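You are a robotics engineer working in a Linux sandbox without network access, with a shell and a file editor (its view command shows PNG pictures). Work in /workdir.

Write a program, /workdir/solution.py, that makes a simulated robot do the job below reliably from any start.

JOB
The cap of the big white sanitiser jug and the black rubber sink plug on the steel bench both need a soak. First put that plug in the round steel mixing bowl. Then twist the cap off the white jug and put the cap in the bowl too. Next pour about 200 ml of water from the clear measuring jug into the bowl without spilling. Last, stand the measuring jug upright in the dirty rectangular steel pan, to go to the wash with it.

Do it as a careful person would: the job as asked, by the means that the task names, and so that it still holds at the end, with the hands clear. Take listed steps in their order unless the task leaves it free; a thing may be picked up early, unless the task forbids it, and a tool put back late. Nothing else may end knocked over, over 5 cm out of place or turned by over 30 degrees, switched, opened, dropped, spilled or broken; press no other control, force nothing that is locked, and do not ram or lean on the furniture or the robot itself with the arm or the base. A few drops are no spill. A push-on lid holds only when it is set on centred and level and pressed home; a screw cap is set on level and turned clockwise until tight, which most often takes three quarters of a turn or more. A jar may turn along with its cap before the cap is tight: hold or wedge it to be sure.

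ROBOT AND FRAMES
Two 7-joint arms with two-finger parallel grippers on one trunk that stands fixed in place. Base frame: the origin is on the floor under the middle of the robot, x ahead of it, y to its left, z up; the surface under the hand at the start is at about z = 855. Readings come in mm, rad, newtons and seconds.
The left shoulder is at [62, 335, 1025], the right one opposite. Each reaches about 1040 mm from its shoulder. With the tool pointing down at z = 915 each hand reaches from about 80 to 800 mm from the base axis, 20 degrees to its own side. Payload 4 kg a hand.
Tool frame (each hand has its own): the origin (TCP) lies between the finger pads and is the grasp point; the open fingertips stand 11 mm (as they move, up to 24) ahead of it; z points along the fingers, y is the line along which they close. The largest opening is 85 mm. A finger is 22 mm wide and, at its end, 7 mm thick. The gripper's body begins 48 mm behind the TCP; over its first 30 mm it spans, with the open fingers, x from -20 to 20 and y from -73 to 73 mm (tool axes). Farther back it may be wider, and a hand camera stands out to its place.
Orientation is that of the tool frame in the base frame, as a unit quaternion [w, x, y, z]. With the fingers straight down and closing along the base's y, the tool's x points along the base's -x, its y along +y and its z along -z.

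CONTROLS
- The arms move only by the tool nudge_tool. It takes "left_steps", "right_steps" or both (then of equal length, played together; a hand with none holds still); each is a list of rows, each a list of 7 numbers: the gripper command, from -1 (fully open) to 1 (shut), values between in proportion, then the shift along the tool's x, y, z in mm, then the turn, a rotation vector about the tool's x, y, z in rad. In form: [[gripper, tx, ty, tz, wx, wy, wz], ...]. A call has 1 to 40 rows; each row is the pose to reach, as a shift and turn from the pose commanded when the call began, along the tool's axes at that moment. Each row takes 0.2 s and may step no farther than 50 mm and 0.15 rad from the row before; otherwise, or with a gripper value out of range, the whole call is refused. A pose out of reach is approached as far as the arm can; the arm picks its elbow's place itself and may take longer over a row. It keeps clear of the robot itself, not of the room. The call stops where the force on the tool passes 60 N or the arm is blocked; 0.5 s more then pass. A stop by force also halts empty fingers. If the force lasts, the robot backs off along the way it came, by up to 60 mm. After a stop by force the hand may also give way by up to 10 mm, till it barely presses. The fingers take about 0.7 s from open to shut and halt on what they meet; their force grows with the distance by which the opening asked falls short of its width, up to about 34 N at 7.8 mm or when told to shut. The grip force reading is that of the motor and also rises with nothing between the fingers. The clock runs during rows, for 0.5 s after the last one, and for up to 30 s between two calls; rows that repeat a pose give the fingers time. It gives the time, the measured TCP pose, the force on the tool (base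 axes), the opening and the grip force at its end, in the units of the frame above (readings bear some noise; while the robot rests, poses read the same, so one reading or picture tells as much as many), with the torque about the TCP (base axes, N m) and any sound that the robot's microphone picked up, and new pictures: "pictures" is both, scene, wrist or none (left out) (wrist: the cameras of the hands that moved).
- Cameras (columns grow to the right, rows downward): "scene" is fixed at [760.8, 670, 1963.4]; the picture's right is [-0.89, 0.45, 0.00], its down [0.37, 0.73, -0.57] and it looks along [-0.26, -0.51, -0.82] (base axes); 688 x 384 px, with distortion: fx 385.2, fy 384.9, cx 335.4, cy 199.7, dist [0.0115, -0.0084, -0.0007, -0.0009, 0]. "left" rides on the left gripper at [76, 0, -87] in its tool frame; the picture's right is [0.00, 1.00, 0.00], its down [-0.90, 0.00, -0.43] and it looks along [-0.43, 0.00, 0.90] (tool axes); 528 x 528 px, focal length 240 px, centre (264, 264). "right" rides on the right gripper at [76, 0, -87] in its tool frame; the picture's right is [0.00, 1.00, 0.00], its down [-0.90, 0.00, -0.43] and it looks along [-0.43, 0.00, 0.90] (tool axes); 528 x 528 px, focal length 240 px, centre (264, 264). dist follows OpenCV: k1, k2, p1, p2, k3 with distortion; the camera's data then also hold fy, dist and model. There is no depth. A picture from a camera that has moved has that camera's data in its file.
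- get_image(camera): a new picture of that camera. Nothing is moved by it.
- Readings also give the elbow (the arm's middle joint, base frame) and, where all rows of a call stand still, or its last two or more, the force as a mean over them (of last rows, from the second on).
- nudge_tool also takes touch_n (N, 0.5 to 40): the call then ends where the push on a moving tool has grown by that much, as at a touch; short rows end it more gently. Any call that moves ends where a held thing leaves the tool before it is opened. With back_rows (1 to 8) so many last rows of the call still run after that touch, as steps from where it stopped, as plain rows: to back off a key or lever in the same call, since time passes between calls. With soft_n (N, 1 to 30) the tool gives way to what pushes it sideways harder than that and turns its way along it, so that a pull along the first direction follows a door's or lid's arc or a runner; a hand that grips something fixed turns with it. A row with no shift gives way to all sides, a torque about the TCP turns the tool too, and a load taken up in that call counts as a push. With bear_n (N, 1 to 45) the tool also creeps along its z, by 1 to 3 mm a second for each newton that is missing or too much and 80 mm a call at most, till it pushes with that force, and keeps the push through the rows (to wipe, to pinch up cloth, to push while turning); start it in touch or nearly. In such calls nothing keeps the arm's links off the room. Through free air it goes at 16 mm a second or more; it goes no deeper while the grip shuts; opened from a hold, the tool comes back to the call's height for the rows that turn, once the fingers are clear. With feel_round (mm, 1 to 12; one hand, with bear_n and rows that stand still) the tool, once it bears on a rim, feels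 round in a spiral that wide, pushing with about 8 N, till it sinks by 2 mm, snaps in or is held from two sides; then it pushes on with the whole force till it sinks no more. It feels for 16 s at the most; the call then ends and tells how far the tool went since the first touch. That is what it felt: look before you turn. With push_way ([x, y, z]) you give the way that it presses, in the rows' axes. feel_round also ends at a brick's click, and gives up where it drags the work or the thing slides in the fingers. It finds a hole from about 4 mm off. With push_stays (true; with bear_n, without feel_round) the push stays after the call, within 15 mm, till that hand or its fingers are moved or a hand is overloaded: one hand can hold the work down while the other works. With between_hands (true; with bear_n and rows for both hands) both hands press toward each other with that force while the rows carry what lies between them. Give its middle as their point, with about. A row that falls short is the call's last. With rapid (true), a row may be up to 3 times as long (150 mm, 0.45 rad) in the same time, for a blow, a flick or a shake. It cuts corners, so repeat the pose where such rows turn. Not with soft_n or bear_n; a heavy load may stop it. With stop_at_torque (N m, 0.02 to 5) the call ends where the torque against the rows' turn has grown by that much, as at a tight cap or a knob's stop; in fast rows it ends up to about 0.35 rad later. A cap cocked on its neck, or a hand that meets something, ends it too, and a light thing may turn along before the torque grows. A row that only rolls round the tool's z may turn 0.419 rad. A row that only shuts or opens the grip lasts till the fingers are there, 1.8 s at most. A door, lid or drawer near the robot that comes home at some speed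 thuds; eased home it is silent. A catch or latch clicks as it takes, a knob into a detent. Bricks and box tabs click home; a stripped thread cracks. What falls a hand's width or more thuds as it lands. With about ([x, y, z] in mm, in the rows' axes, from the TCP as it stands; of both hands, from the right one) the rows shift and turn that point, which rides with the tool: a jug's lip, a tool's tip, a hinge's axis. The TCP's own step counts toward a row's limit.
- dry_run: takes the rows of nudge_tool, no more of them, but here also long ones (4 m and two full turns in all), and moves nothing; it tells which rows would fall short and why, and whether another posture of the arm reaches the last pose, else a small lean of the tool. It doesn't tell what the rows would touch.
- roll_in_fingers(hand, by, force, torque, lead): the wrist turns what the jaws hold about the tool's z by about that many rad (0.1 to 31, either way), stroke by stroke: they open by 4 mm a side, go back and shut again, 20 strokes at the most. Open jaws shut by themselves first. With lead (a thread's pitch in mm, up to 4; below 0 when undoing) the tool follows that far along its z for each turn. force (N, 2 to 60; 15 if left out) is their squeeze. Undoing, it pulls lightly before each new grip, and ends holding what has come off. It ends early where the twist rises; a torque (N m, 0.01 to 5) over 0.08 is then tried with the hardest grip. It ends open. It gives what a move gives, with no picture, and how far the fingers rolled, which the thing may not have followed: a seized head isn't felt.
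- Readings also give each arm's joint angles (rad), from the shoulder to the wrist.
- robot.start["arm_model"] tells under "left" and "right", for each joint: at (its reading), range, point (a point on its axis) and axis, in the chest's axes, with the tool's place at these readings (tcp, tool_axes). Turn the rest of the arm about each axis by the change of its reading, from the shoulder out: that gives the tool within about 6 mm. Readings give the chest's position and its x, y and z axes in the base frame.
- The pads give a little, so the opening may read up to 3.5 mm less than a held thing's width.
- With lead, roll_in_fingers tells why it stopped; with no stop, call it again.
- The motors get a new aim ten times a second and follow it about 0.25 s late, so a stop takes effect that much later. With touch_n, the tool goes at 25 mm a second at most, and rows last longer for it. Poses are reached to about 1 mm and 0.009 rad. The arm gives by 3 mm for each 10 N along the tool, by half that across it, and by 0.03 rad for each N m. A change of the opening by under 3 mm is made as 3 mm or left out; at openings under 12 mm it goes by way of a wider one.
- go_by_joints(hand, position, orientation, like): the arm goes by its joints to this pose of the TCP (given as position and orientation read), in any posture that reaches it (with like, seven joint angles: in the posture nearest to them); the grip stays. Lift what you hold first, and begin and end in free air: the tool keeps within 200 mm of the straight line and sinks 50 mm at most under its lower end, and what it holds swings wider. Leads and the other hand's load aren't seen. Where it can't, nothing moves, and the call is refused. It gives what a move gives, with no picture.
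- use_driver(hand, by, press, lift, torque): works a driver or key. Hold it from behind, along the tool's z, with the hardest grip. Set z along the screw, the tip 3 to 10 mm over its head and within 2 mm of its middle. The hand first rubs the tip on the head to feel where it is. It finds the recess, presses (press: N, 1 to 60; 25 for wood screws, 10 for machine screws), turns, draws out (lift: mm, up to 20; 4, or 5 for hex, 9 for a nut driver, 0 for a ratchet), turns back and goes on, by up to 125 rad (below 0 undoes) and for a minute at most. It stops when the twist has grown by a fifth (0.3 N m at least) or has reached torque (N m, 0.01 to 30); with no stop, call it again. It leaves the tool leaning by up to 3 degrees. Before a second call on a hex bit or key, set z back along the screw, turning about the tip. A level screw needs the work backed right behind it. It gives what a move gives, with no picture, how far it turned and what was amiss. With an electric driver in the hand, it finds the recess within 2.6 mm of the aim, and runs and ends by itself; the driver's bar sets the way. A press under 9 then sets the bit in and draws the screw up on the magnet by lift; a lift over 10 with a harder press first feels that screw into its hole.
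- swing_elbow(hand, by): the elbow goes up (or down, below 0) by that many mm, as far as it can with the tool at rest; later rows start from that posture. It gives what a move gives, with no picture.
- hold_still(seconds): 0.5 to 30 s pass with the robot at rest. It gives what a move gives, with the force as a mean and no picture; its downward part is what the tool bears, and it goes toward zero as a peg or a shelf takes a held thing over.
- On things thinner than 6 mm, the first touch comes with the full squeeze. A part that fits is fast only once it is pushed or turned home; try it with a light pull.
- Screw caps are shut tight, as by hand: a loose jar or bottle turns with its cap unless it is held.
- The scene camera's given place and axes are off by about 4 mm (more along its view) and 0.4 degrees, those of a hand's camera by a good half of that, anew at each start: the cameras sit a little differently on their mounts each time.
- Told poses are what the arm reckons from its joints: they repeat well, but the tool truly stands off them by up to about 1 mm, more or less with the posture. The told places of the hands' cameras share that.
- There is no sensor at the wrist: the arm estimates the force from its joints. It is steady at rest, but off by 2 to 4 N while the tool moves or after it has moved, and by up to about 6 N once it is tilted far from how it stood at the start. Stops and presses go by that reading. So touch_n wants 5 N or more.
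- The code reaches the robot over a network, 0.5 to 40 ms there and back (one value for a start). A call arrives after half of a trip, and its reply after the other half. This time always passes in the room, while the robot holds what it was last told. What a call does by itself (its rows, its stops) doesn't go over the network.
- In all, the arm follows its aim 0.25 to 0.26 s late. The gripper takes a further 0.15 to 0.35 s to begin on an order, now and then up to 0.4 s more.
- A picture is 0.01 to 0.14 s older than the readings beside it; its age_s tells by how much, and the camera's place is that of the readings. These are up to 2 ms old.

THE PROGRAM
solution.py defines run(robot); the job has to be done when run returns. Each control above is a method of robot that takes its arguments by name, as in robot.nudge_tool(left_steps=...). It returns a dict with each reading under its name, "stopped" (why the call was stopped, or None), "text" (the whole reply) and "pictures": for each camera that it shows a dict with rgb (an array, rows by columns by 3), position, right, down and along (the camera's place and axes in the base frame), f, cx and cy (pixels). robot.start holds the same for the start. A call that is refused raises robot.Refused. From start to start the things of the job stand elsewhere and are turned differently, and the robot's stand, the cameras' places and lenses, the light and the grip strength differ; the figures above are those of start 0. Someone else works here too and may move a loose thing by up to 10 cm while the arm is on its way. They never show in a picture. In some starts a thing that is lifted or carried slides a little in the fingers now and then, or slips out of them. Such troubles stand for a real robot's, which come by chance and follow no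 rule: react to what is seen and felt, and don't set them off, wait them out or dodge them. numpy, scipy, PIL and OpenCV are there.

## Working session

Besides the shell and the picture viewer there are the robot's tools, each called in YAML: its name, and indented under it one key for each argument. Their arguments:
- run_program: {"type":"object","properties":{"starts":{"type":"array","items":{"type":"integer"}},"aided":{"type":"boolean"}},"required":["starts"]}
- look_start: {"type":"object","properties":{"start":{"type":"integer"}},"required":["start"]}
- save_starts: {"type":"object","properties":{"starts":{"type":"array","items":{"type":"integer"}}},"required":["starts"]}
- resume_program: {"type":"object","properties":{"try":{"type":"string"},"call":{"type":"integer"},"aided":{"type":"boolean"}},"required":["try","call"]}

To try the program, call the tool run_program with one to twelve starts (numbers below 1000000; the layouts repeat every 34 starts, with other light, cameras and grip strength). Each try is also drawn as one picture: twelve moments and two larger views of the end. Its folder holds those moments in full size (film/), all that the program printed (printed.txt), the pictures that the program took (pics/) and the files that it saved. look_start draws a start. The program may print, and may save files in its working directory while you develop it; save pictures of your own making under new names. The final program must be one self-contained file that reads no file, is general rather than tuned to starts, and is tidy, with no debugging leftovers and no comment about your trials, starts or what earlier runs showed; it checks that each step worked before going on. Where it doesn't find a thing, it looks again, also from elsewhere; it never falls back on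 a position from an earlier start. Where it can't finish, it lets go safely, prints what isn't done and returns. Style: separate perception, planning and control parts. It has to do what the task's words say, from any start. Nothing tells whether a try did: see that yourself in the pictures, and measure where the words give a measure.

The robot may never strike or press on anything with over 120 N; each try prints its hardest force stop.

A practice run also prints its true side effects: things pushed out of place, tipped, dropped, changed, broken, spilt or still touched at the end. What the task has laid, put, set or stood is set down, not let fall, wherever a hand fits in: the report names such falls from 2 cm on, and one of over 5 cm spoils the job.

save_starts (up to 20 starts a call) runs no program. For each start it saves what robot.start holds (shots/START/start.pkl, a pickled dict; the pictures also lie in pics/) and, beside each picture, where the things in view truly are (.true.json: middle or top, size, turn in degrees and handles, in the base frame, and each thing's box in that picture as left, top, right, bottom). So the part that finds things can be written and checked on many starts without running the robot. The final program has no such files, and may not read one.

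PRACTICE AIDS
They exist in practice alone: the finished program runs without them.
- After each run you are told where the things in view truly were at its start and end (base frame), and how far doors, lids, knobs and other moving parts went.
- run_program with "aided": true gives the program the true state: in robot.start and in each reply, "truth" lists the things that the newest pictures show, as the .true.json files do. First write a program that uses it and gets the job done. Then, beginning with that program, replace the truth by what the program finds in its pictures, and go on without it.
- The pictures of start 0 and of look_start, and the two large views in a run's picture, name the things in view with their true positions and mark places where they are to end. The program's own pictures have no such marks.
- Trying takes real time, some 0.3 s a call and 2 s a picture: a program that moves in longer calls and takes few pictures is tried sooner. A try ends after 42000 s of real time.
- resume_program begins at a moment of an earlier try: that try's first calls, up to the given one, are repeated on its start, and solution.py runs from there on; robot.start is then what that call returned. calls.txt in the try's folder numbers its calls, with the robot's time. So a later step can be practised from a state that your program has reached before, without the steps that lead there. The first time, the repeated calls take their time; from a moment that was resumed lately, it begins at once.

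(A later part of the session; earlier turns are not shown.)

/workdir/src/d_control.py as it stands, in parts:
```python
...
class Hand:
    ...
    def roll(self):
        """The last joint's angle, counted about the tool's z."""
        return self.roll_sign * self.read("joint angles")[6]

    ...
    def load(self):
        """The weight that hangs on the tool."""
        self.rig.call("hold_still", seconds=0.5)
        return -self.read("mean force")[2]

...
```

```bash
cd /workdir; cat src/a_head.py src/c_plan.py
```

```text
"""Put the sink plug and the sanitiser jug's cap in the mixing bowl, pour 200 ml of water
on them and stand the measuring jug in the dirty pan.

The left hand does the plug and the cap, the right hand the measuring jug.
Units are mm, rad, N and ml, in the robot's base frame, unless a name says otherwise.
"""
from dataclasses import dataclass

import cv2
import numpy as np
from scipy import ndimage, optimize
from scipy.spatial.transform import Rotation

# ======================================================================================
# The robot and the things of the job
# ======================================================================================

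UP = np.array([0.0, 0.0, 1.0])
SHOULDER = {"left": np.array([62.0, 335.0, 1025.0]), "right": np.array([62.0, -335.0, 1025.0])}
UPPER_ARM, FOREARM, WRIST_TO_TCP = 420.8, 314.3, 309.5
FULL_OPENING = 85.0
CAMERA_IN_TOOL = np.array([76.0, 0.0, -87.0])
CAMERA_PITCH = np.arctan2(0.43, 0.90)

BENCH = 855.0
PLUG_RADIUS, PLUG_HEIGHT, KNOB_WIDTH = 53.0, 33.0, 24.0
BOWL_RADIUS, BOWL_HEIGHT = 129.0, 125.0
SANITISER_RADIUS, SANITISER_HEIGHT, SANITISER_WEIGHT = 75.0, 296.0, 13.0
CAP_RADIUS, CAP_HEIGHT = 22.0, 16.0
JUG_HEIGHT, JUG_RIM_RADIUS, JUG_FOOT_RADIUS, JUG_LIP, JUG_HANDLE = 145.0, 60.0, 47.0, 73.0, 100.0
PAN_SIZE, PAN_HEIGHT, PAN_FLOOR = (325.0, 265.0), 100.0, 4.0

POUR_ML = 200.0


class Failure(Exception):
    """A step cannot be finished."""


@dataclass
class Thing:
    """Where a thing stands: the foot of its axis, and the heading of its handle or long side."""
    foot: np.ndarray
    yaw: float = 0.0
    score: float = 0.0

    def at(self, height):
        return self.foot + height * UP


def heading(angle):
    return np.array([np.cos(angle), np.sin(angle), 0.0])


def azimuth(vector):
    return np.arctan2(vector[1], vector[0])


def flat_distance(a, b):
    return np.hypot(a[0] - b[0], a[1] - b[1])


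def wrap(angle):
    return (angle + np.pi) % (2 * np.pi) - np.pi


def unit(vector):
    return vector / np.linalg.norm(vector, axis=-1, keepdims=True)


def turned(rotation_vector):
    return Rotation.from_rotvec(rotation_vector).as_matrix()


def turn_of(matrix):
    return Rotation.from_matrix(matrix).as_rotvec()


# ======================================================================================
# Planning: poses, paths and the pour
# ======================================================================================

REACH = 724.0
WRIST_BEND = 1.98
ROLL_RANGE = 2.75
CROWDED_X = 660.0
HAND_BALLS = np.array([
    [0, 35, -5, 16], [0, -35, -5, 16], [0, 48, -60, 26], [0, -48, -60, 26], [0, 0, -100, 46],
    [0, 0, -150, 48], [0, 0, -200, 48], [0, 0, -255, 48], [0, 0, -310, 56],
    [74, 0, -100, 32], [62, 0, -140, 36]], float)


@dataclass
class Pose:
    """A pose of the TCP; the columns of `axes` are the tool's x, y and z."""
    point: np.ndarray
    axes: np.ndarray

    def shifted(self, by):
        return Pose(self.point + by, self.axes)

    def at_height(self, z):
        return self.shifted((z - self.point[2]) * UP)

    def wrist(self):
        return self.point - WRIST_TO_TCP * self.axes[:, 2]


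def pointing_down(camera_side):
    """Tool axes with the fingers straight down and the camera on the side of that heading."""
    x = heading(camera_side)
    return np.column_stack([x, np.cross(-UP, x), -UP])


def outward(side, point):
    """The heading from a shoulder to a point."""
    return azimuth(point - SHOULDER[side])


def leaning(toward, angle):
    """The rotation that swings fingers which point down out toward a heading."""
    return turned(angle * np.cross(heading(toward), UP))


def looking_down(eye, camera_side, slant=0.0):
    """The pose that has the hand's camera at `eye`, looking down or `slant` further forward."""
    axes = leaning(camera_side, CAMERA_PITCH + slant) @ pointing_down(camera_side)
    return Pose(eye - axes @ CAMERA_IN_TOOL, axes)


def elbow_for(side, pose):
    """The elbow's place when it is kept on top, or None where the wrist is out of reach."""
    span = pose.wrist() - SHOULDER[side]
    length = np.linalg.norm(span)
    if length > REACH:
        return None
    along = (UPPER_ARM ** 2 - FOREARM ** 2 + length ** 2) / (2 * length)
    across = unit(UP - span * span[2] / length ** 2)
    return SHOULDER[side] + span * along / length + across * np.sqrt(max(UPPER_ARM ** 2 - along ** 2, 0))


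def reachable(side, pose):
    elbow = elbow_for(side, pose)
    return elbow is not None and unit(pose.wrist() - elbow) @ pose.axes[:, 2] > np.cos(WRIST_BEND)


def within_reach(side, pose):
    """The pose, leaned outward by as little as brings it within the arm's reach."""
    for angle in np.arange(0.0, 1.0, 0.01):
        leaned = Pose(pose.point, leaning(outward(side, pose.point), angle) @ pose.axes)
        if reachable(side, leaned):
            return leaned
    return pose


def lean_and_twist(side, pose):
    """Split a pose's axes into a lean from straight down and the camera's side, counted from outward."""
    axis = np.cross(-UP, pose.axes[:, 2])
    lean = axis / max(np.linalg.norm(axis), 1e-9) * np.arccos(np.clip(-pose.axes[2, 2], -1, 1))
    return lean, wrap(azimuth(turned(-lean) @ pose.axes[:, 0]) - outward(side, pose.point))


def straight_path(side, start, goal, roll, step, turn):
    """Poses from start to goal, turning the way round that keeps the last joint, now at `roll`, in range."""
    (lean0, twist0), (lean1, twist1) = lean_and_twist(side, start), lean_and_twist(side, goal)
    change = wrap(twist1 - twist0)
    if abs(roll - change) > ROLL_RANGE and abs(change) > 0.5:
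        change = min((change, change - 2 * np.pi * np.sign(change)), key=lambda c: abs(roll - c))
    side0 = twist0 + outward(side, start.point)
    sweep = change + wrap(outward(side, goal.point) - outward(side, start.point))
    angle = np.hypot(np.linalg.norm(lean1 - lean0), sweep)
    count = int(max(np.linalg.norm(goal.point - start.point) / step, angle / turn)) + 1
    path = []
    for share in np.arange(1, count + 1) / count:
        axes = turned(lean0 + share * (lean1 - lean0)) @ pointing_down(side0 + share * sweep)
        path.append(within_reach(side, Pose(start.point + share * (goal.point - start.point), axes)))
    return path


def clearance(side, pose, posts):
    """The least gap between the hand or forearm and upright cylinders (foot, radius, height)."""
    pose = within_reach(side, pose)
    centres, radii = pose.point + HAND_BALLS[:, :3] @ pose.axes.T, HAND_BALLS[:, 3]
    elbow = elbow_for(side, pose)
    if elbow is not None:
        centres = np.vstack([centres, np.linspace(pose.wrist(), elbow, 6)])
        radii = np.append(radii, np.full(6, 48.0))
    gap = np.inf
    for foot, radius, height in posts:
        beside = np.linalg.norm(centres[:, :2] - foot[:2], axis=1) - radius
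        above = centres[:, 2] - foot[2] - height
        distance = np.where((beside > 0) & (above > 0), np.hypot(beside, above), np.maximum(beside, above))
        gap = min(gap, (distance - radii).min())
    return gap


def posts_of(things, leave_out=()):
    """The known things as upright cylinders."""
    shapes = {"sanitiser": [(SANITISER_RADIUS + 2, 262.0), (CAP_RADIUS + 2, SANITISER_HEIGHT)],
              "bowl": [(BOWL_RADIUS, BOWL_HEIGHT)], "jug": [(JUG_HANDLE, JUG_HEIGHT)]}
    return [(things[name].foot, *shape) for name in shapes if name in things and name not in leave_out
            for shape in shapes[name]]


def best_pinch(side, point, posts):
    """The downward pinch at a point that keeps the hand farthest from the things around it."""
    def merit(pose):
        reach_back = max((pose.point + HAND_BALLS[:, :3] @ pose.axes.T)[:, 0] + HAND_BALLS[:, 3])
        gap = min(clearance(side, pose.shifted(rise * UP), posts) for rise in (0, 60, 120, 200))
        twist = abs(lean_and_twist(side, pose)[1])
        return min(gap, 50.0) - 0.5 * max(reach_back - CROWDED_X, 0) - 4 * twist

    twists = np.radians(np.arange(-135, 136, 15))
    return max((Pose(point, pointing_down(outward(side, point) + twist)) for twist in twists), key=merit)


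# The measuring jug is pinched from above, one finger inside its wall and one outside its handle.
JUG_GRIP = np.array([78.0, 0.0, 127.0])
JUG_GRIP_WIDTH = 49.0


def jug_pinch(jug):
    """The pinch on the measuring jug, with the camera on the side that twists the wrist least."""
    point = jug.at(JUG_GRIP[2]) + JUG_GRIP[0] * heading(jug.yaw)
    poses = [Pose(point, pointing_down(jug.yaw + quarter)) for quarter in (np.pi / 2, -np.pi / 2)]
    return min(poses, key=lambda pose: abs(lean_and_twist("right", pose)[1]))


@dataclass
class HeldJug:
    """The measuring jug's place in the tool frame; its own x points to its handle, z up its axis."""
    foot: np.ndarray
    axes: np.ndarray

    @classmethod
    def taken(cls, jug, pose):
        return cls(pose.axes.T @ (jug.foot - pose.point), pose.axes.T @ turned(jug.yaw * UP))

    def pose_for(self, own_point, place, axes):
        """The tool pose that turns the jug to `axes` and has one of its points at `place`."""
        tool = axes @ self.axes.T
        return Pose(place - axes @ own_point - tool @ self.foot, tool)

    def upright(self, foot, yaw):
        return self.pose_for(np.zeros(3), foot, turned(yaw * UP))

    def pouring(self, lip_over, yaw, tilt):
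        """The jug tipped with its lip above a point of the bench and its body clear of the bowl's rim."""
        sag = max(JUG_HEIGHT * np.cos(tilt) - (JUG_LIP - JUG_FOOT_RADIUS) * np.sin(tilt), 10.0)
        axes = turned(yaw * UP) @ turned([0.0, -tilt, 0.0])
        return self.pose_for(np.array([-JUG_LIP, 0.0, JUG_HEIGHT]), lip_over + (BOWL_HEIGHT + 22 + sag) * UP, axes)
```

```bash
cd /workdir; cat src/d_control.py src/stage1.py; cat dev/cam.py dev/mont.py
```

```text
# ======================================================================================
# Control: moving, gripping and weighing
# ======================================================================================

MAX_ROWS, MAX_STEP, MAX_TURN = 40, 48.0, 0.145


class Hand:
    """One arm with its gripper."""

    def __init__(self, rig, side):
        self.rig, self.side = rig, side
        self.grip = -1.0
        self.roll_sign = 1.0 if side == "left" else -1.0

    def read(self, name):
        return np.array(self.rig.readings[f"{self.side}_{name}"], float)

    @property
    def pose(self):
        return Pose(self.read("position"), Rotation.from_quat(np.roll(self.read("orientation"), -1)).as_matrix())

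    @property
    def roll(self):
        """The last joint's angle, counted about the tool's z."""
        return self.roll_sign * self.read("joint angles")[6]

    def holds(self, width, tolerance):
        return abs(self.read("opening") - width) < tolerance

    def nudge(self, rows, **options):
        steps = [[self.grip, *map(float, row)] for row in rows]
        return self.rig.call("nudge_tool", pictures="none", **{f"{self.side}_steps": steps}, **options)

    def follow(self, path, **options):
        """Go through the poses; False where the robot stopped or fell short."""
        path = list(path)
        while path:
            start, rows = self.pose, [np.zeros(6)]
            while path and len(rows) <= MAX_ROWS:
                row = np.append(start.axes.T @ (path[0].point - start.point), turn_of(start.axes.T @ path[0].axes))
                if np.linalg.norm(row[3:]) > 2.5:
                    break
                change = row - rows[-1]
                excess = max(np.linalg.norm(change[:3]) / MAX_STEP, np.linalg.norm(change[3:]) / MAX_TURN)
                if excess > 1:
                    rows.append(rows[-1] + change / np.ceil(excess))
                else:
                    rows.append(row)
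                    path.pop(0)
            if len(rows) == 1 or self.nudge(rows[1:], **options)["stopped"]:
                return False
            now = self.pose
            if (np.linalg.norm(start.axes.T @ (now.point - start.point) - rows[-1][:3]) > 8
                    or np.linalg.norm(turn_of(now.axes.T @ start.axes @ turned(rows[-1][3:]))) > 0.07):
                return False
        return True

    def move(self, goal, step=40.0, turn=0.13, **options):
        return self.follow(straight_path(self.side, self.pose, goal, self.roll, step, turn), **options)

    def rise(self, z, step=30.0):
        return self.pose.point[2] > z - 3 or self.move(self.pose.at_height(z), step)

    def travel(self, goal, height, step=40.0, turn=0.13):
        """Go to the goal by way of a safe height."""
        if flat_distance(goal.point, self.pose.point) > 25:
            if not self.rise(height, step):
                return False
            if goal.point[2] < height - 3 and not self.move(goal.at_height(height), step, turn):
                return False
        return self.move(goal, step, turn)

    def lower_to_touch(self, goal, force):
        """Go slowly to the goal; True where the hand met something first."""
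        self.move(goal, step=4.0, touch_n=force)
        return bool(self.rig.readings["stopped"])

    def set_opening(self, width):
        self.grip = float(np.clip(1 - 2 * width / FULL_OPENING, -1, 1))
        self.nudge([np.zeros(6)])

    def twist(self, angle, rate=0.4, **options):
        """Roll about the tool's z by `rate` a row."""
        count = int(abs(angle) / rate) + 1
        return self.nudge([[0, 0, 0, 0, 0, angle * (i + 1) / count] for i in range(count)], **options)

    def go_by_joints(self, pose, like):
        x, y, z, w = Rotation.from_matrix(pose.axes).as_quat()
        self.rig.call("go_by_joints", hand=self.side, position=pose.point.tolist(),
                      orientation=[float(w), float(x), float(y), float(z)], like=list(like))

    def load(self):
        """The weight that hangs on the tool."""
        self.rig.call("hold_still", seconds=0.5)
        return -self.read("mean force")[2]

    def look(self):
        return self.rig.look(self.side)


class Rig:
    """The robot with its latest readings."""

    def __init__(self, robot):
        self.robot, self.readings = robot, dict(robot.start)
        self.left, self.right = Hand(self, "left"), Hand(self, "right")

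    def call(self, control, **arguments):
        reply = getattr(self.robot, control)(**arguments)
        self.readings.update(reply)
        return reply

    def look(self, camera):
        return View(self.robot.get_image(camera=camera)["pictures"][camera], camera, self.readings)


import pickle
class View:
    def __init__(s,p,camera,readings): s.p=p
def run(robot):
    rig=Rig(robot); L,R=rig.left,rig.right; T={}; N=[0]; log=[]; busy=set()
    def note(rep):
        for t in rep.get('truth') or []:
            o=T.get(t['name']); k='centre' if 'centre' in t else 'top'
            if o and t['name'] in('steel mixing bowl','white sanitiser jug','gastro pan','sink plug','measuring jug','lid') and t['name'] not in busy and np.linalg.norm(np.subtract(o[k],t[k]))>12: print('MOVED',t['name'],o[k],t[k],o['yaw'],t['yaw'],'before pic',N[0])
            T[t['name']]=t
    note(robot.start)
    oc=rig.call
    def call(c,**a):
        r=oc(c,**a); note(r)
        if r.get('stopped') and 'touch_n' not in a: print('STOP',r['stopped'])
        log.append({k:v for k,v in r.items() if k not in('pictures','text')}); return r
    rig.call=call
    def snap(cam,tag):
        r=robot.get_image(camera=cam); note(r)
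        pickle.dump({'pic':r['pictures'][cam],'truth':dict(T),'cam':cam,'state':{k:v for k,v in rig.readings.items() if k not in('pictures','truth','text')}},open(f'v_{N[0]:03d}_{cam}_{tag}.pkl','wb')); N[0]+=1
    def th(n):
        if n=='pan': t=T['gastro pan']; return Thing(np.array([*t['top'][:2],BENCH]),np.radians(t['yaw']))
        t=T[{'plug':'sink plug','bowl':'steel mixing bowl','sanitiser':'white sanitiser jug','cap':'lid','jug':'measuring jug'}[n]]
        f=np.array([*t['centre'][:2],BENCH]); y=np.radians(t['yaw'])
        if n=='jug': f=f-13.5*heading(y)
        if n=='sanitiser': y+=np.pi/2; f=f-2*heading(y)
        return Thing(f,y)
    def ok(v,tag,h):
        if not v: print('SHORT',tag,h.pose.point,h.read('joint angles'))
    def things(): return {n:th(n) for n in('bowl','sanitiser','jug')}
    like=[0,-.3,0,1.3,0,1.6,0]
    def park(h,k=0):
        s=1 if h is L else -1
        return looking_down(np.array([[340,s*440,1420.],[400,s*190,1400.]][k]),outward(h.side,np.array([[340,s*335,0.],[400,s*250,0]][k])))
    for h in(L,R): h.go_by_joints(park(h),like); snap(h.side,'s0')
    snap('scene','s0')
    for h in(L,R): ok(h.move(park(h,1)),'s1',h); snap(h.side,'s1'); ok(h.move(park(h)),'s0',h)
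    HI=1225.
    def into_bowl(tag,off,z):
        B=th('bowl').foot; a=outward('left',B); p=Pose(B-off*heading(a)+z*UP,pointing_down(a))
        ok(L.travel(p.at_height(1060),HI,step=30),tag+' over',L); snap('left',tag+'_over'); snap('right',tag+'_over')
        B=th('bowl').foot; p=Pose(B-off*heading(a)+z*UP,pointing_down(a))
        ok(L.move(p.shifted(30*UP),step=20),tag+' down',L); t=L.lower_to_touch(p,6)
        print(tag,'touch',t,round(L.pose.point[2]-BENCH,1),'open',L.read('opening'))
        L.set_opening(L.read('opening')+14); ok(L.rise(1100),'up',L); L.set_opening(85); snap('left',tag+'_in')
    # plug
    p=best_pinch('left',th('plug').at(38),posts_of(things())); print('plug clr',round(clearance('left',p,posts_of(things()))),round(np.degrees(lean_and_twist('left',p)[1])))
    ok(L.travel(p.at_height(HI),HI),'plug hi',L); snap('left','plug_hi')
    p=best_pinch('left',th('plug').at(38),posts_of(things()))
    ok(L.travel(p.shifted(70*UP),HI),'plug hover',L); L.set_opening(55); snap('left','plug_hover')
    p=Pose(th('plug').at(38),p.axes); ok(L.move(p.shifted(25*UP)),'plug',L); t=L.lower_to_touch(p,8); L.set_opening(0); busy.add('sink plug'); print('plug open',L.read('opening'),t,L.read('finger_force'))
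    ok(L.rise(960),'lift',L); snap('left','plug_held')
    into_bowl('plug',0,42)
    print('plug off',np.round(np.subtract(T['sink plug']['centre'],T['steel mixing bowl']['centre'])),T['sink plug']['tilt'])
    # cap
    C=th('cap').at(296); a=outward('left',C)
    ok(L.travel(looking_down(C+190*UP-70*heading(a),a),HI),'capview',L); snap('left','cap_v0')
    C=th('cap').at(296); ok(L.move(Pose(C+55*UP,pointing_down(a))),'cap hover',L); snap('left','cap_v1')
    ok(L.move(Pose(C+35*UP,pointing_down(a))),'cap hover',L); L.twist(1.45-L.roll); snap('left','cap_v2'); L.twist(2.85-L.roll); snap('left','cap_v3')
    C=th('cap').at(296); y0=th('sanitiser').yaw
    ax=pointing_down(azimuth(L.pose.axes[:,0]))
    ok(L.move(Pose(C+3*UP,ax),step=8),'cap down',L); L.set_opening(0); busy.add('lid'); gf=float(L.read('finger_force')); F=min(.95*gf,34)
    L.nudge([np.zeros(6)]*6+[[0,0,0,0,0,-.025*k] for k in range(1,19)],bear_n=F,push_stays=True); z1=L.pose.point[2]; y1=th('sanitiser').yaw
    L.twist(-2.85-L.roll,rate=.15,bear_n=18); z2=L.pose.point[2]; w0=L.load()
    L.follow([L.pose.shifted(3*k*UP) for k in range(1,8)]); w=L.load()
    print('cap gf',gf,'dz',round(z1-1154,1),round(z2-1154,1),'jug turned',round(np.degrees(wrap(y1-y0))),round(np.degrees(wrap(th('sanitiser').yaw-y0))),'load',w0,w,'open',L.read('opening'),'roll',L.roll)
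    snap('left','cap_held')
    if T['white sanitiser jug']['foot_top_z'][0]>858: return
    into_bowl('cap',36,41)
    print('cap off',np.round(np.subtract(T['lid']['centre'],T['steel mixing bowl']['centre'])),T['lid']['tilt'],'plug',np.round(np.subtract(T['sink plug']['centre'],T['steel mixing bowl']['centre'])))
    ok(L.travel(looking_down(C+190*UP-70*heading(a),a),HI),'capview',L); snap('left','neck')
    ok(L.travel(park(L),HI),'park',L)
    # jug
    for k,(u,v,z) in enumerate([(-40,0,400),(-130,0,330),(-40,120,330),(-40,-120,330),(30,0,300)]):
        J=th('jug').foot; a=outward('right',J)
        ok(R.move(looking_down(J+u*heading(a)+v*heading(a+np.pi/2)+z*UP,a)),'jview',R); snap('right',f'jug_v{k}')
    p=jug_pinch(th('jug')); ok(R.move(p.shifted(70*UP)),'jhover',R); R.set_opening(70); snap('right','jug_hover')
    J=th('jug'); p=jug_pinch(J); ok(R.move(p.shifted(50*UP)),'j',R); t=R.lower_to_touch(p,8); snap('right','jug_at'); R.set_opening(0); busy.add('measuring jug'); print('jug open',R.read('opening'),t)
    held=HeldJug.taken(J,R.pose)
    ok(R.rise(1130,step=15),'jlift',R); snap('right','jug_held')
    B=th('bowl').foot; yaw=outward('right',B)
    ok(R.move(held.upright(J.at(148),yaw),step=20,turn=.08),'jroll',R); snap('right','jug_rolled'); snap('left','jug_rolled')
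    P=th('pan'); a=outward('right',P.foot)
    p=held.upright(P.at(4),a+np.pi); ok(R.move(p.shifted(135*UP),step=25,turn=.1),'pan over',R); snap('right','pan_over')
    P=th('pan'); p=held.upright(P.at(4),a+np.pi); ok(R.move(p.shifted(25*UP),step=15),'pan down',R); t=R.lower_to_touch(p.shifted(-12*UP),6)
    print('pan touch',t,round(R.pose.point[2]-p.point[2],1),T['measuring jug']['tilt'],R.read('opening'))
    R.set_opening(68); ok(R.rise(1080,step=15),'up',R); snap('right','pan_in'); ok(R.move(park(R)),'park',R); snap('right','end')
    pickle.dump(log,open('log.pkl','wb'))
import numpy as np, pickle, cv2
def load(f): return pickle.load(open(f,'rb'))
def proj(p,X):
    d=np.asarray(X,float)-p['position']; z=d@p['along']; x=d@p['right']/z; y=d@p['down']/z
    if 'dist' in p:
        k1,k2,p1,p2,k3=p['dist']; r=x*x+y*y; s=1+r*(k1+r*(k2+r*k3))
        x,y=x*s+2*p1*x*y+p2*(r+2*x*x),y*s+p1*(r+2*y*y)+2*p2*x*y
    return np.stack([p['cx']+p['f']*x,p['cy']+p.get('fy',p['f'])*y],-1)
def ray(p,uv):
    x=(uv[0]-p['cx'])/p['f']; y=(uv[1]-p['cy'])/p['f']; d=p['along']+x*p['right']+y*p['down']; return d/np.linalg.norm(d)
def tri(obs):
    A=np.zeros((3,3)); b=np.zeros(3)
    for p,uv in obs:
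        d=ray(p,uv); M=np.eye(3)-np.outer(d,d); A+=M; b+=M@p['position']
    return np.linalg.solve(A,b)
def plane_warp(p,o,u,v,ru,rv,s=4):
    U,V=np.meshgrid(np.arange(ru[0],ru[1],1/s),np.arange(rv[1],rv[0],-1/s))
    uv=proj(p,o+U[...,None]*u+V[...,None]*v).astype(np.float32)-.5
    im=cv2.remap(p['rgb'],uv[...,0],uv[...,1],cv2.INTER_CUBIC)
    return im
import sys,pickle,glob
from PIL import Image, ImageDraw
import numpy as np
out=sys.argv[1]; cols=int(sys.argv[2]); fs=sys.argv[3:]
ims=[]
for f in fs:
    im=Image.fromarray(pickle.load(open(f,'rb'))['pic']['rgb']) if f.endswith('pkl') else Image.open(f).convert('RGB')
    ImageDraw.Draw(im).text((5,5),'/'.join(f.split('/')[-2:]),fill='yellow'); ims.append(im)
w=max(i.width for i in ims); h=max(i.height for i in ims)
W=Image.new('RGB',(w*cols,h*((len(ims)+cols-1)//cols)))
for i,im in enumerate(ims): W.paste(im,(w*(i%cols),h*(i//cols)))
W.save(out)
```

```bash
cd /workdir; ls runs/012_start2; python dev/mont.py view/m1.png 3 runs/012_start2/v_00{0,1,2,3,4,5}*.pkl
```

```text
calls.txt
film
film.png
log.pkl
pics
printed.txt
solution.py
v_000_left_s0.pkl
v_001_right_s0.pkl
v_002_scene_s0.pkl
v_003_left_s1.pkl
v_004_right_s1.pkl
v_005_left_plug_hi.pkl
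v_006_left_plug_hover.pkl
v_007_left_plug_held.pkl
v_008_left_plug_over.pkl
v_009_right_plug_over.pkl
v_010_left_plug_in.pkl
v_011_left_cap_v0.pkl
v_012_left_cap_v1.pkl
v_013_left_cap_v2.pkl
v_014_left_cap_v3.pkl
v_015_left_cap_held.pkl
v_016_left_cap_over.pkl
v_017_right_cap_over.pkl
v_018_left_cap_in.pkl
v_019_left_neck.pkl
v_020_right_jug_v0.pkl
v_021_right_jug_v1.pkl
v_022_right_jug_v2.pkl
v_023_right_jug_v3.pkl
v_024_right_jug_v4.pkl
v_025_right_jug_hover.pkl
v_026_right_jug_at.pkl
v_027_right_jug_held.pkl
v_028_right_jug_rolled.pkl
v_029_left_jug_rolled.pkl
v_030_right_pan_over.pkl
v_031_right_pan_in.pkl
v_032_right_end.pkl
```

View /workdir/view/m1.png

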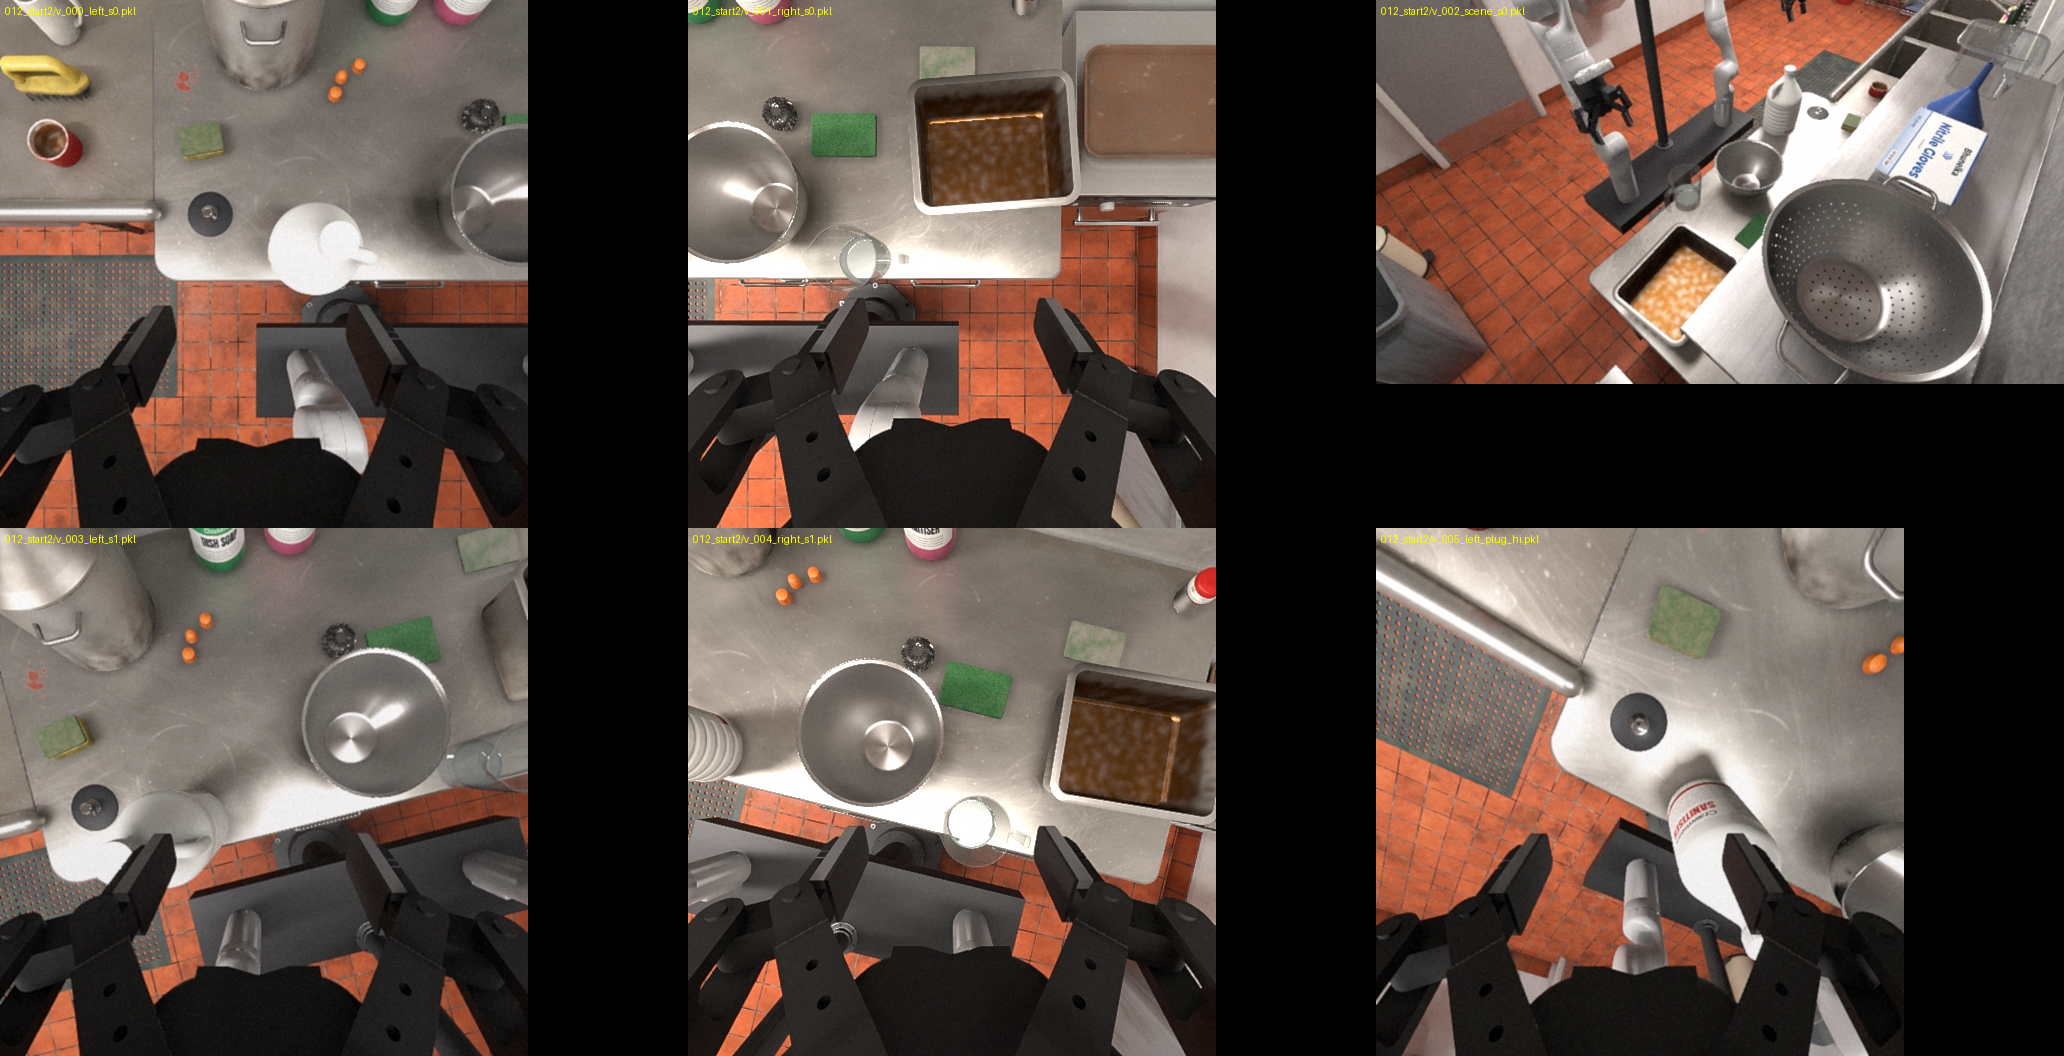

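```bash
cd /workdir; python dev/mont.py view/m1.png 4 runs/012_start2/v_02{0,1,2,3,4,5,6,7,8}*.pkl runs/012_start2/v_03{0,1,2}*.pkl; cat runs/012_start2/printed.txt
```

```text
plug clr 101 0
plug open 18.0 False 28.7
plug touch False 42.7 open 17.6
plug off [ -1.   0. -42.] 0
cap gf 28.7 dz -0.7 2.0 jug turned 4 4 load -17.61 0.64 open 44.4 roll -2.201
cap touch False 41.7 open 43.6
cap off [-27.  23. -43.] 0 plug [  0.   0. -42.]
jug open 48.8 False
pan touch True 19.6 4 46.8
```

View /workdir/view/m1.png

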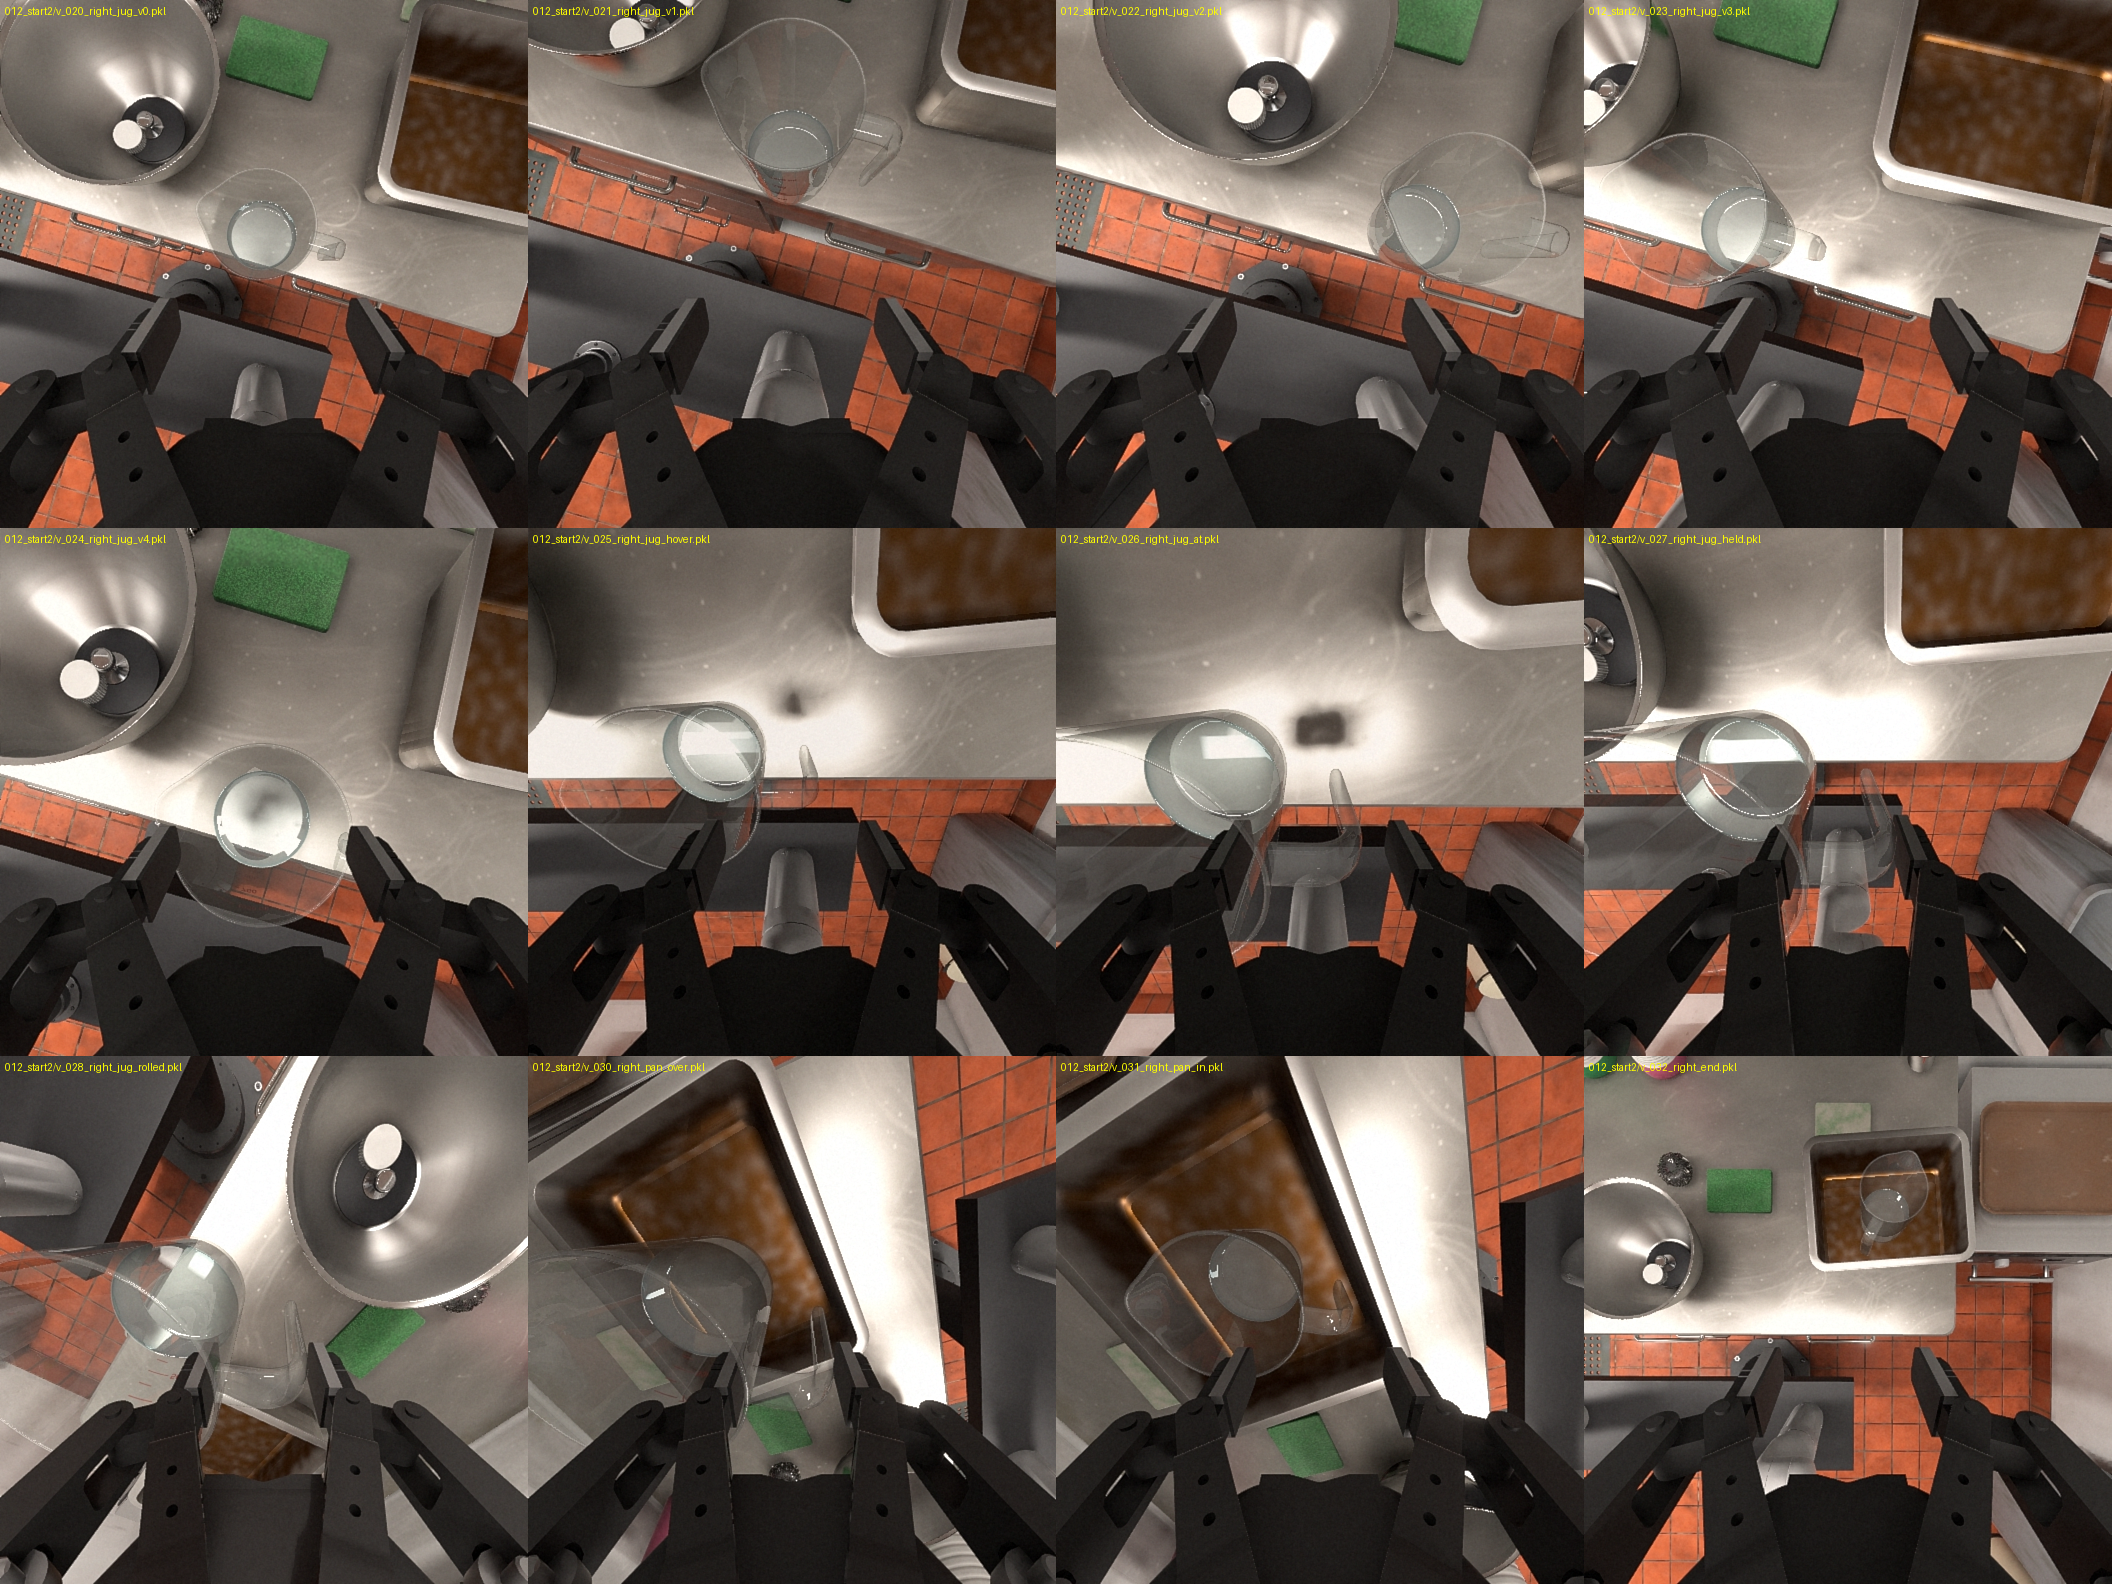

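```bash
cd /workdir; cat > dev/slip.py <<'E'
import sys,glob,pickle,numpy as np
from scipy.spatial.transform import Rotation as R
for d in sys.argv[1:]:
    print(d)
    for f in sorted(glob.glob(d+'/v_*right*.pkl')):
        if not any(t in f for t in('jug_at','jug_held','jug_rolled','pan_over')): continue
        v=pickle.load(open(f,'rb')); s=v['state']; t=v['truth']['measuring jug']
        A=R.from_quat(np.roll(s['right_orientation'],-1)).as_matrix(); p=np.array(s['right_position'])
        print('  ',f.split('/')[-1][12:-4].ljust(11),np.round(A.T@(np.array(t['centre'])-p),1),'tilt',t['tilt'],'dyaw',round((t['yaw']-np.degrees(np.arctan2(A[1,1],A[0,1]))+180)%360-180),'open',s['right_opening'],'gf',s['right_finger_force'],'t',s['clock'])
print(t)
p=v['pic']; print({k:p[k] for k in p if k!='rgb'}); print(A.T@(p['position']-np.array(s['right_position'])),A.T@p['along'])
E
python dev/slip.py runs/012_start*
```

```text
runs/012_start1
   jug_at      [ -0.6 -64.7  54.9] tilt 0 dyaw 0 open 70.0 gf 0.0 t 121.7
   jug_held    [  0.  -62.5  54.1] tilt 1 dyaw 0 open 48.7 gf 30.4 t 126.3
   jug_rolled  [  0.2 -62.8  54.2] tilt 1 dyaw 0 open 48.7 gf 30.4 t 130.3
   pan_over    [ -0.3 -62.5  53.9] tilt 1 dyaw -1 open 48.7 gf 30.6 t 139.8
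runs/012_start2
   jug_at      [ -0.2 -65.   55.1] tilt 0 dyaw 0 open 70.0 gf 0.1 t 122.9
   jug_held    [ -0.6 -63.1  54.8] tilt 1 dyaw 0 open 48.8 gf 28.3 t 127.2
   jug_rolled  [ -1.8 -58.9  68. ] tilt 5 dyaw -4 open 48.0 gf 27.1 t 134.1
   pan_over    [ -1.8 -58.3  71.4] tilt 5 dyaw -7 open 46.8 gf 23.3 t 143.6
runs/012_start3
   jug_at      [ -0.5 -65.2  54.6] tilt 0 dyaw 0 open 70.4 gf 0.1 t 124.2
   jug_held    [  0.  -61.6  56.1] tilt 1 dyaw 1 open 48.4 gf 33.4 t 128.7
   jug_rolled  [  0.8 -61.2  59.9] tilt 3 dyaw 1 open 48.4 gf 31.7 t 135.8
   pan_over    [  0.4 -59.6  59.6] tilt 3 dyaw 1 open 48.4 gf 31.4 t 146.3
runs/012_start4
   jug_at      [ -0.5 -64.1  54.7] tilt 0 dyaw 0 open 69.9 gf 0.1 t 129.7
   jug_held    [ -0.1 -61.1  55.4] tilt 0 dyaw 0 open 48.9 gf 35.4 t 134.3
   jug_rolled  [ -1.  -61.7  55.6] tilt 1 dyaw 0 open 48.9 gf 35.4 t 141.1
   pan_over    [  0.9 -62.7  54.5] tilt 1 dyaw -1 open 48.9 gf 35.0 t 151.1
runs/012_start5
   jug_at      [ 0.4 64.  54.9] tilt 0 dyaw 180 open 70.4 gf 0.1 t 124.8
   jug_held    [ 0.5 62.2 54.7] tilt 0 dyaw 180 open 48.8 gf 32.7 t 129.2
   jug_rolled  [-0.  59.5 59.9] tilt 4 dyaw -179 open 48.4 gf 31.3 t 135.8
   pan_over    [ 0.7 60.5 59.9] tilt 4 dyaw -180 open 48.4 gf 31.6 t 140.6
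runs/012_start6
   jug_at      [-0.6 64.1 54.9] tilt 0 dyaw -180 open 70.4 gf 0.0 t 129.2
   jug_held    [ 0.2 62.1 54.5] tilt 0 dyaw -179 open 48.8 gf 43.5 t 133.6
   jug_rolled  [ 0.1 61.8 54.2] tilt 6 dyaw -180 open 48.8 gf 43.7 t 139.5
   pan_over    [-1.3 59.  63.2] tilt 5 dyaw -176 open 48.0 gf 39.9 t 144.7
runs/012_start7
   jug_at      [-0.8 65.  55. ] tilt 0 dyaw -180 open 70.3 gf 0.0 t 124.4
   jug_held    [-0.5 62.5 54.8] tilt 0 dyaw -180 open 48.7 gf 28.8 t 128.8
   jug_rolled  [-0.2 63.2 55. ] tilt 1 dyaw -180 open 48.7 gf 29.1 t 129.7
   pan_over    [-0.6 62.4 54.9] tilt 4 dyaw -179 open 48.7 gf 28.9 t 135.4
runs/012_start8
   jug_at      [  0.1 -65.2  54.3] tilt 0 dyaw 0 open 69.8 gf 0.2 t 130.8
   jug_held    [ -0.5 -63.2  53.5] tilt 1 dyaw 0 open 49.0 gf 30.7 t 135.8
   jug_rolled  [ -0.9 -62.9  53.9] tilt 1 dyaw 0 open 49.0 gf 31.5 t 142.7
   pan_over    [ -0.5 -63.   53.1] tilt 1 dyaw 0 open 49.0 gf 31.7 t 151.8
{'name': 'measuring jug', 'centre': [645.0, -332.0, 1068.0], 'size': [173.0, 120.0, 145.0], 'yaw': 180.0, 'tilt': 1, 'foot_top_z': [993.0, 1142.0], 'handles': [[565.0, -332.0, 1073.0]]}
{'position': array([ 582.8, -408.6, 1209. ]), 'right': array([-1.    ,  0.0022,  0.0053]), 'down': array([0.0043, 0.9045, 0.4266]), 'along': array([-0.0038,  0.4266, -0.9045]), 'f': 240.5, 'cx': 264.0, 'cy': 264.0, 'age_s': 0.036}
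[ 76.54661305  -0.11392496 -87.28569786] [-4.29153006e-01 -7.05613995e-04  9.03299202e-01]
```

```bash
cd /workdir; python dev/mont.py view/m1.png 4 runs/012_start5/v_00{6,7,8}*.pkl runs/012_start5/v_01{0,1,2,3,5,6,8,9}*.pkl runs/012_start5/v_000*; ls runs/011_start0 runs/011_start4 | grep jug_[pa]
```

```text
v_026_right_jug_at.pkl
v_028_right_jug_pre.pkl
v_029_right_jug_pour.pkl
v_030_right_jug_after.pkl
v_026_right_jug_at.pkl
v_028_right_jug_pre.pkl
v_029_right_jug_pour.pkl
v_030_right_jug_after.pkl
```

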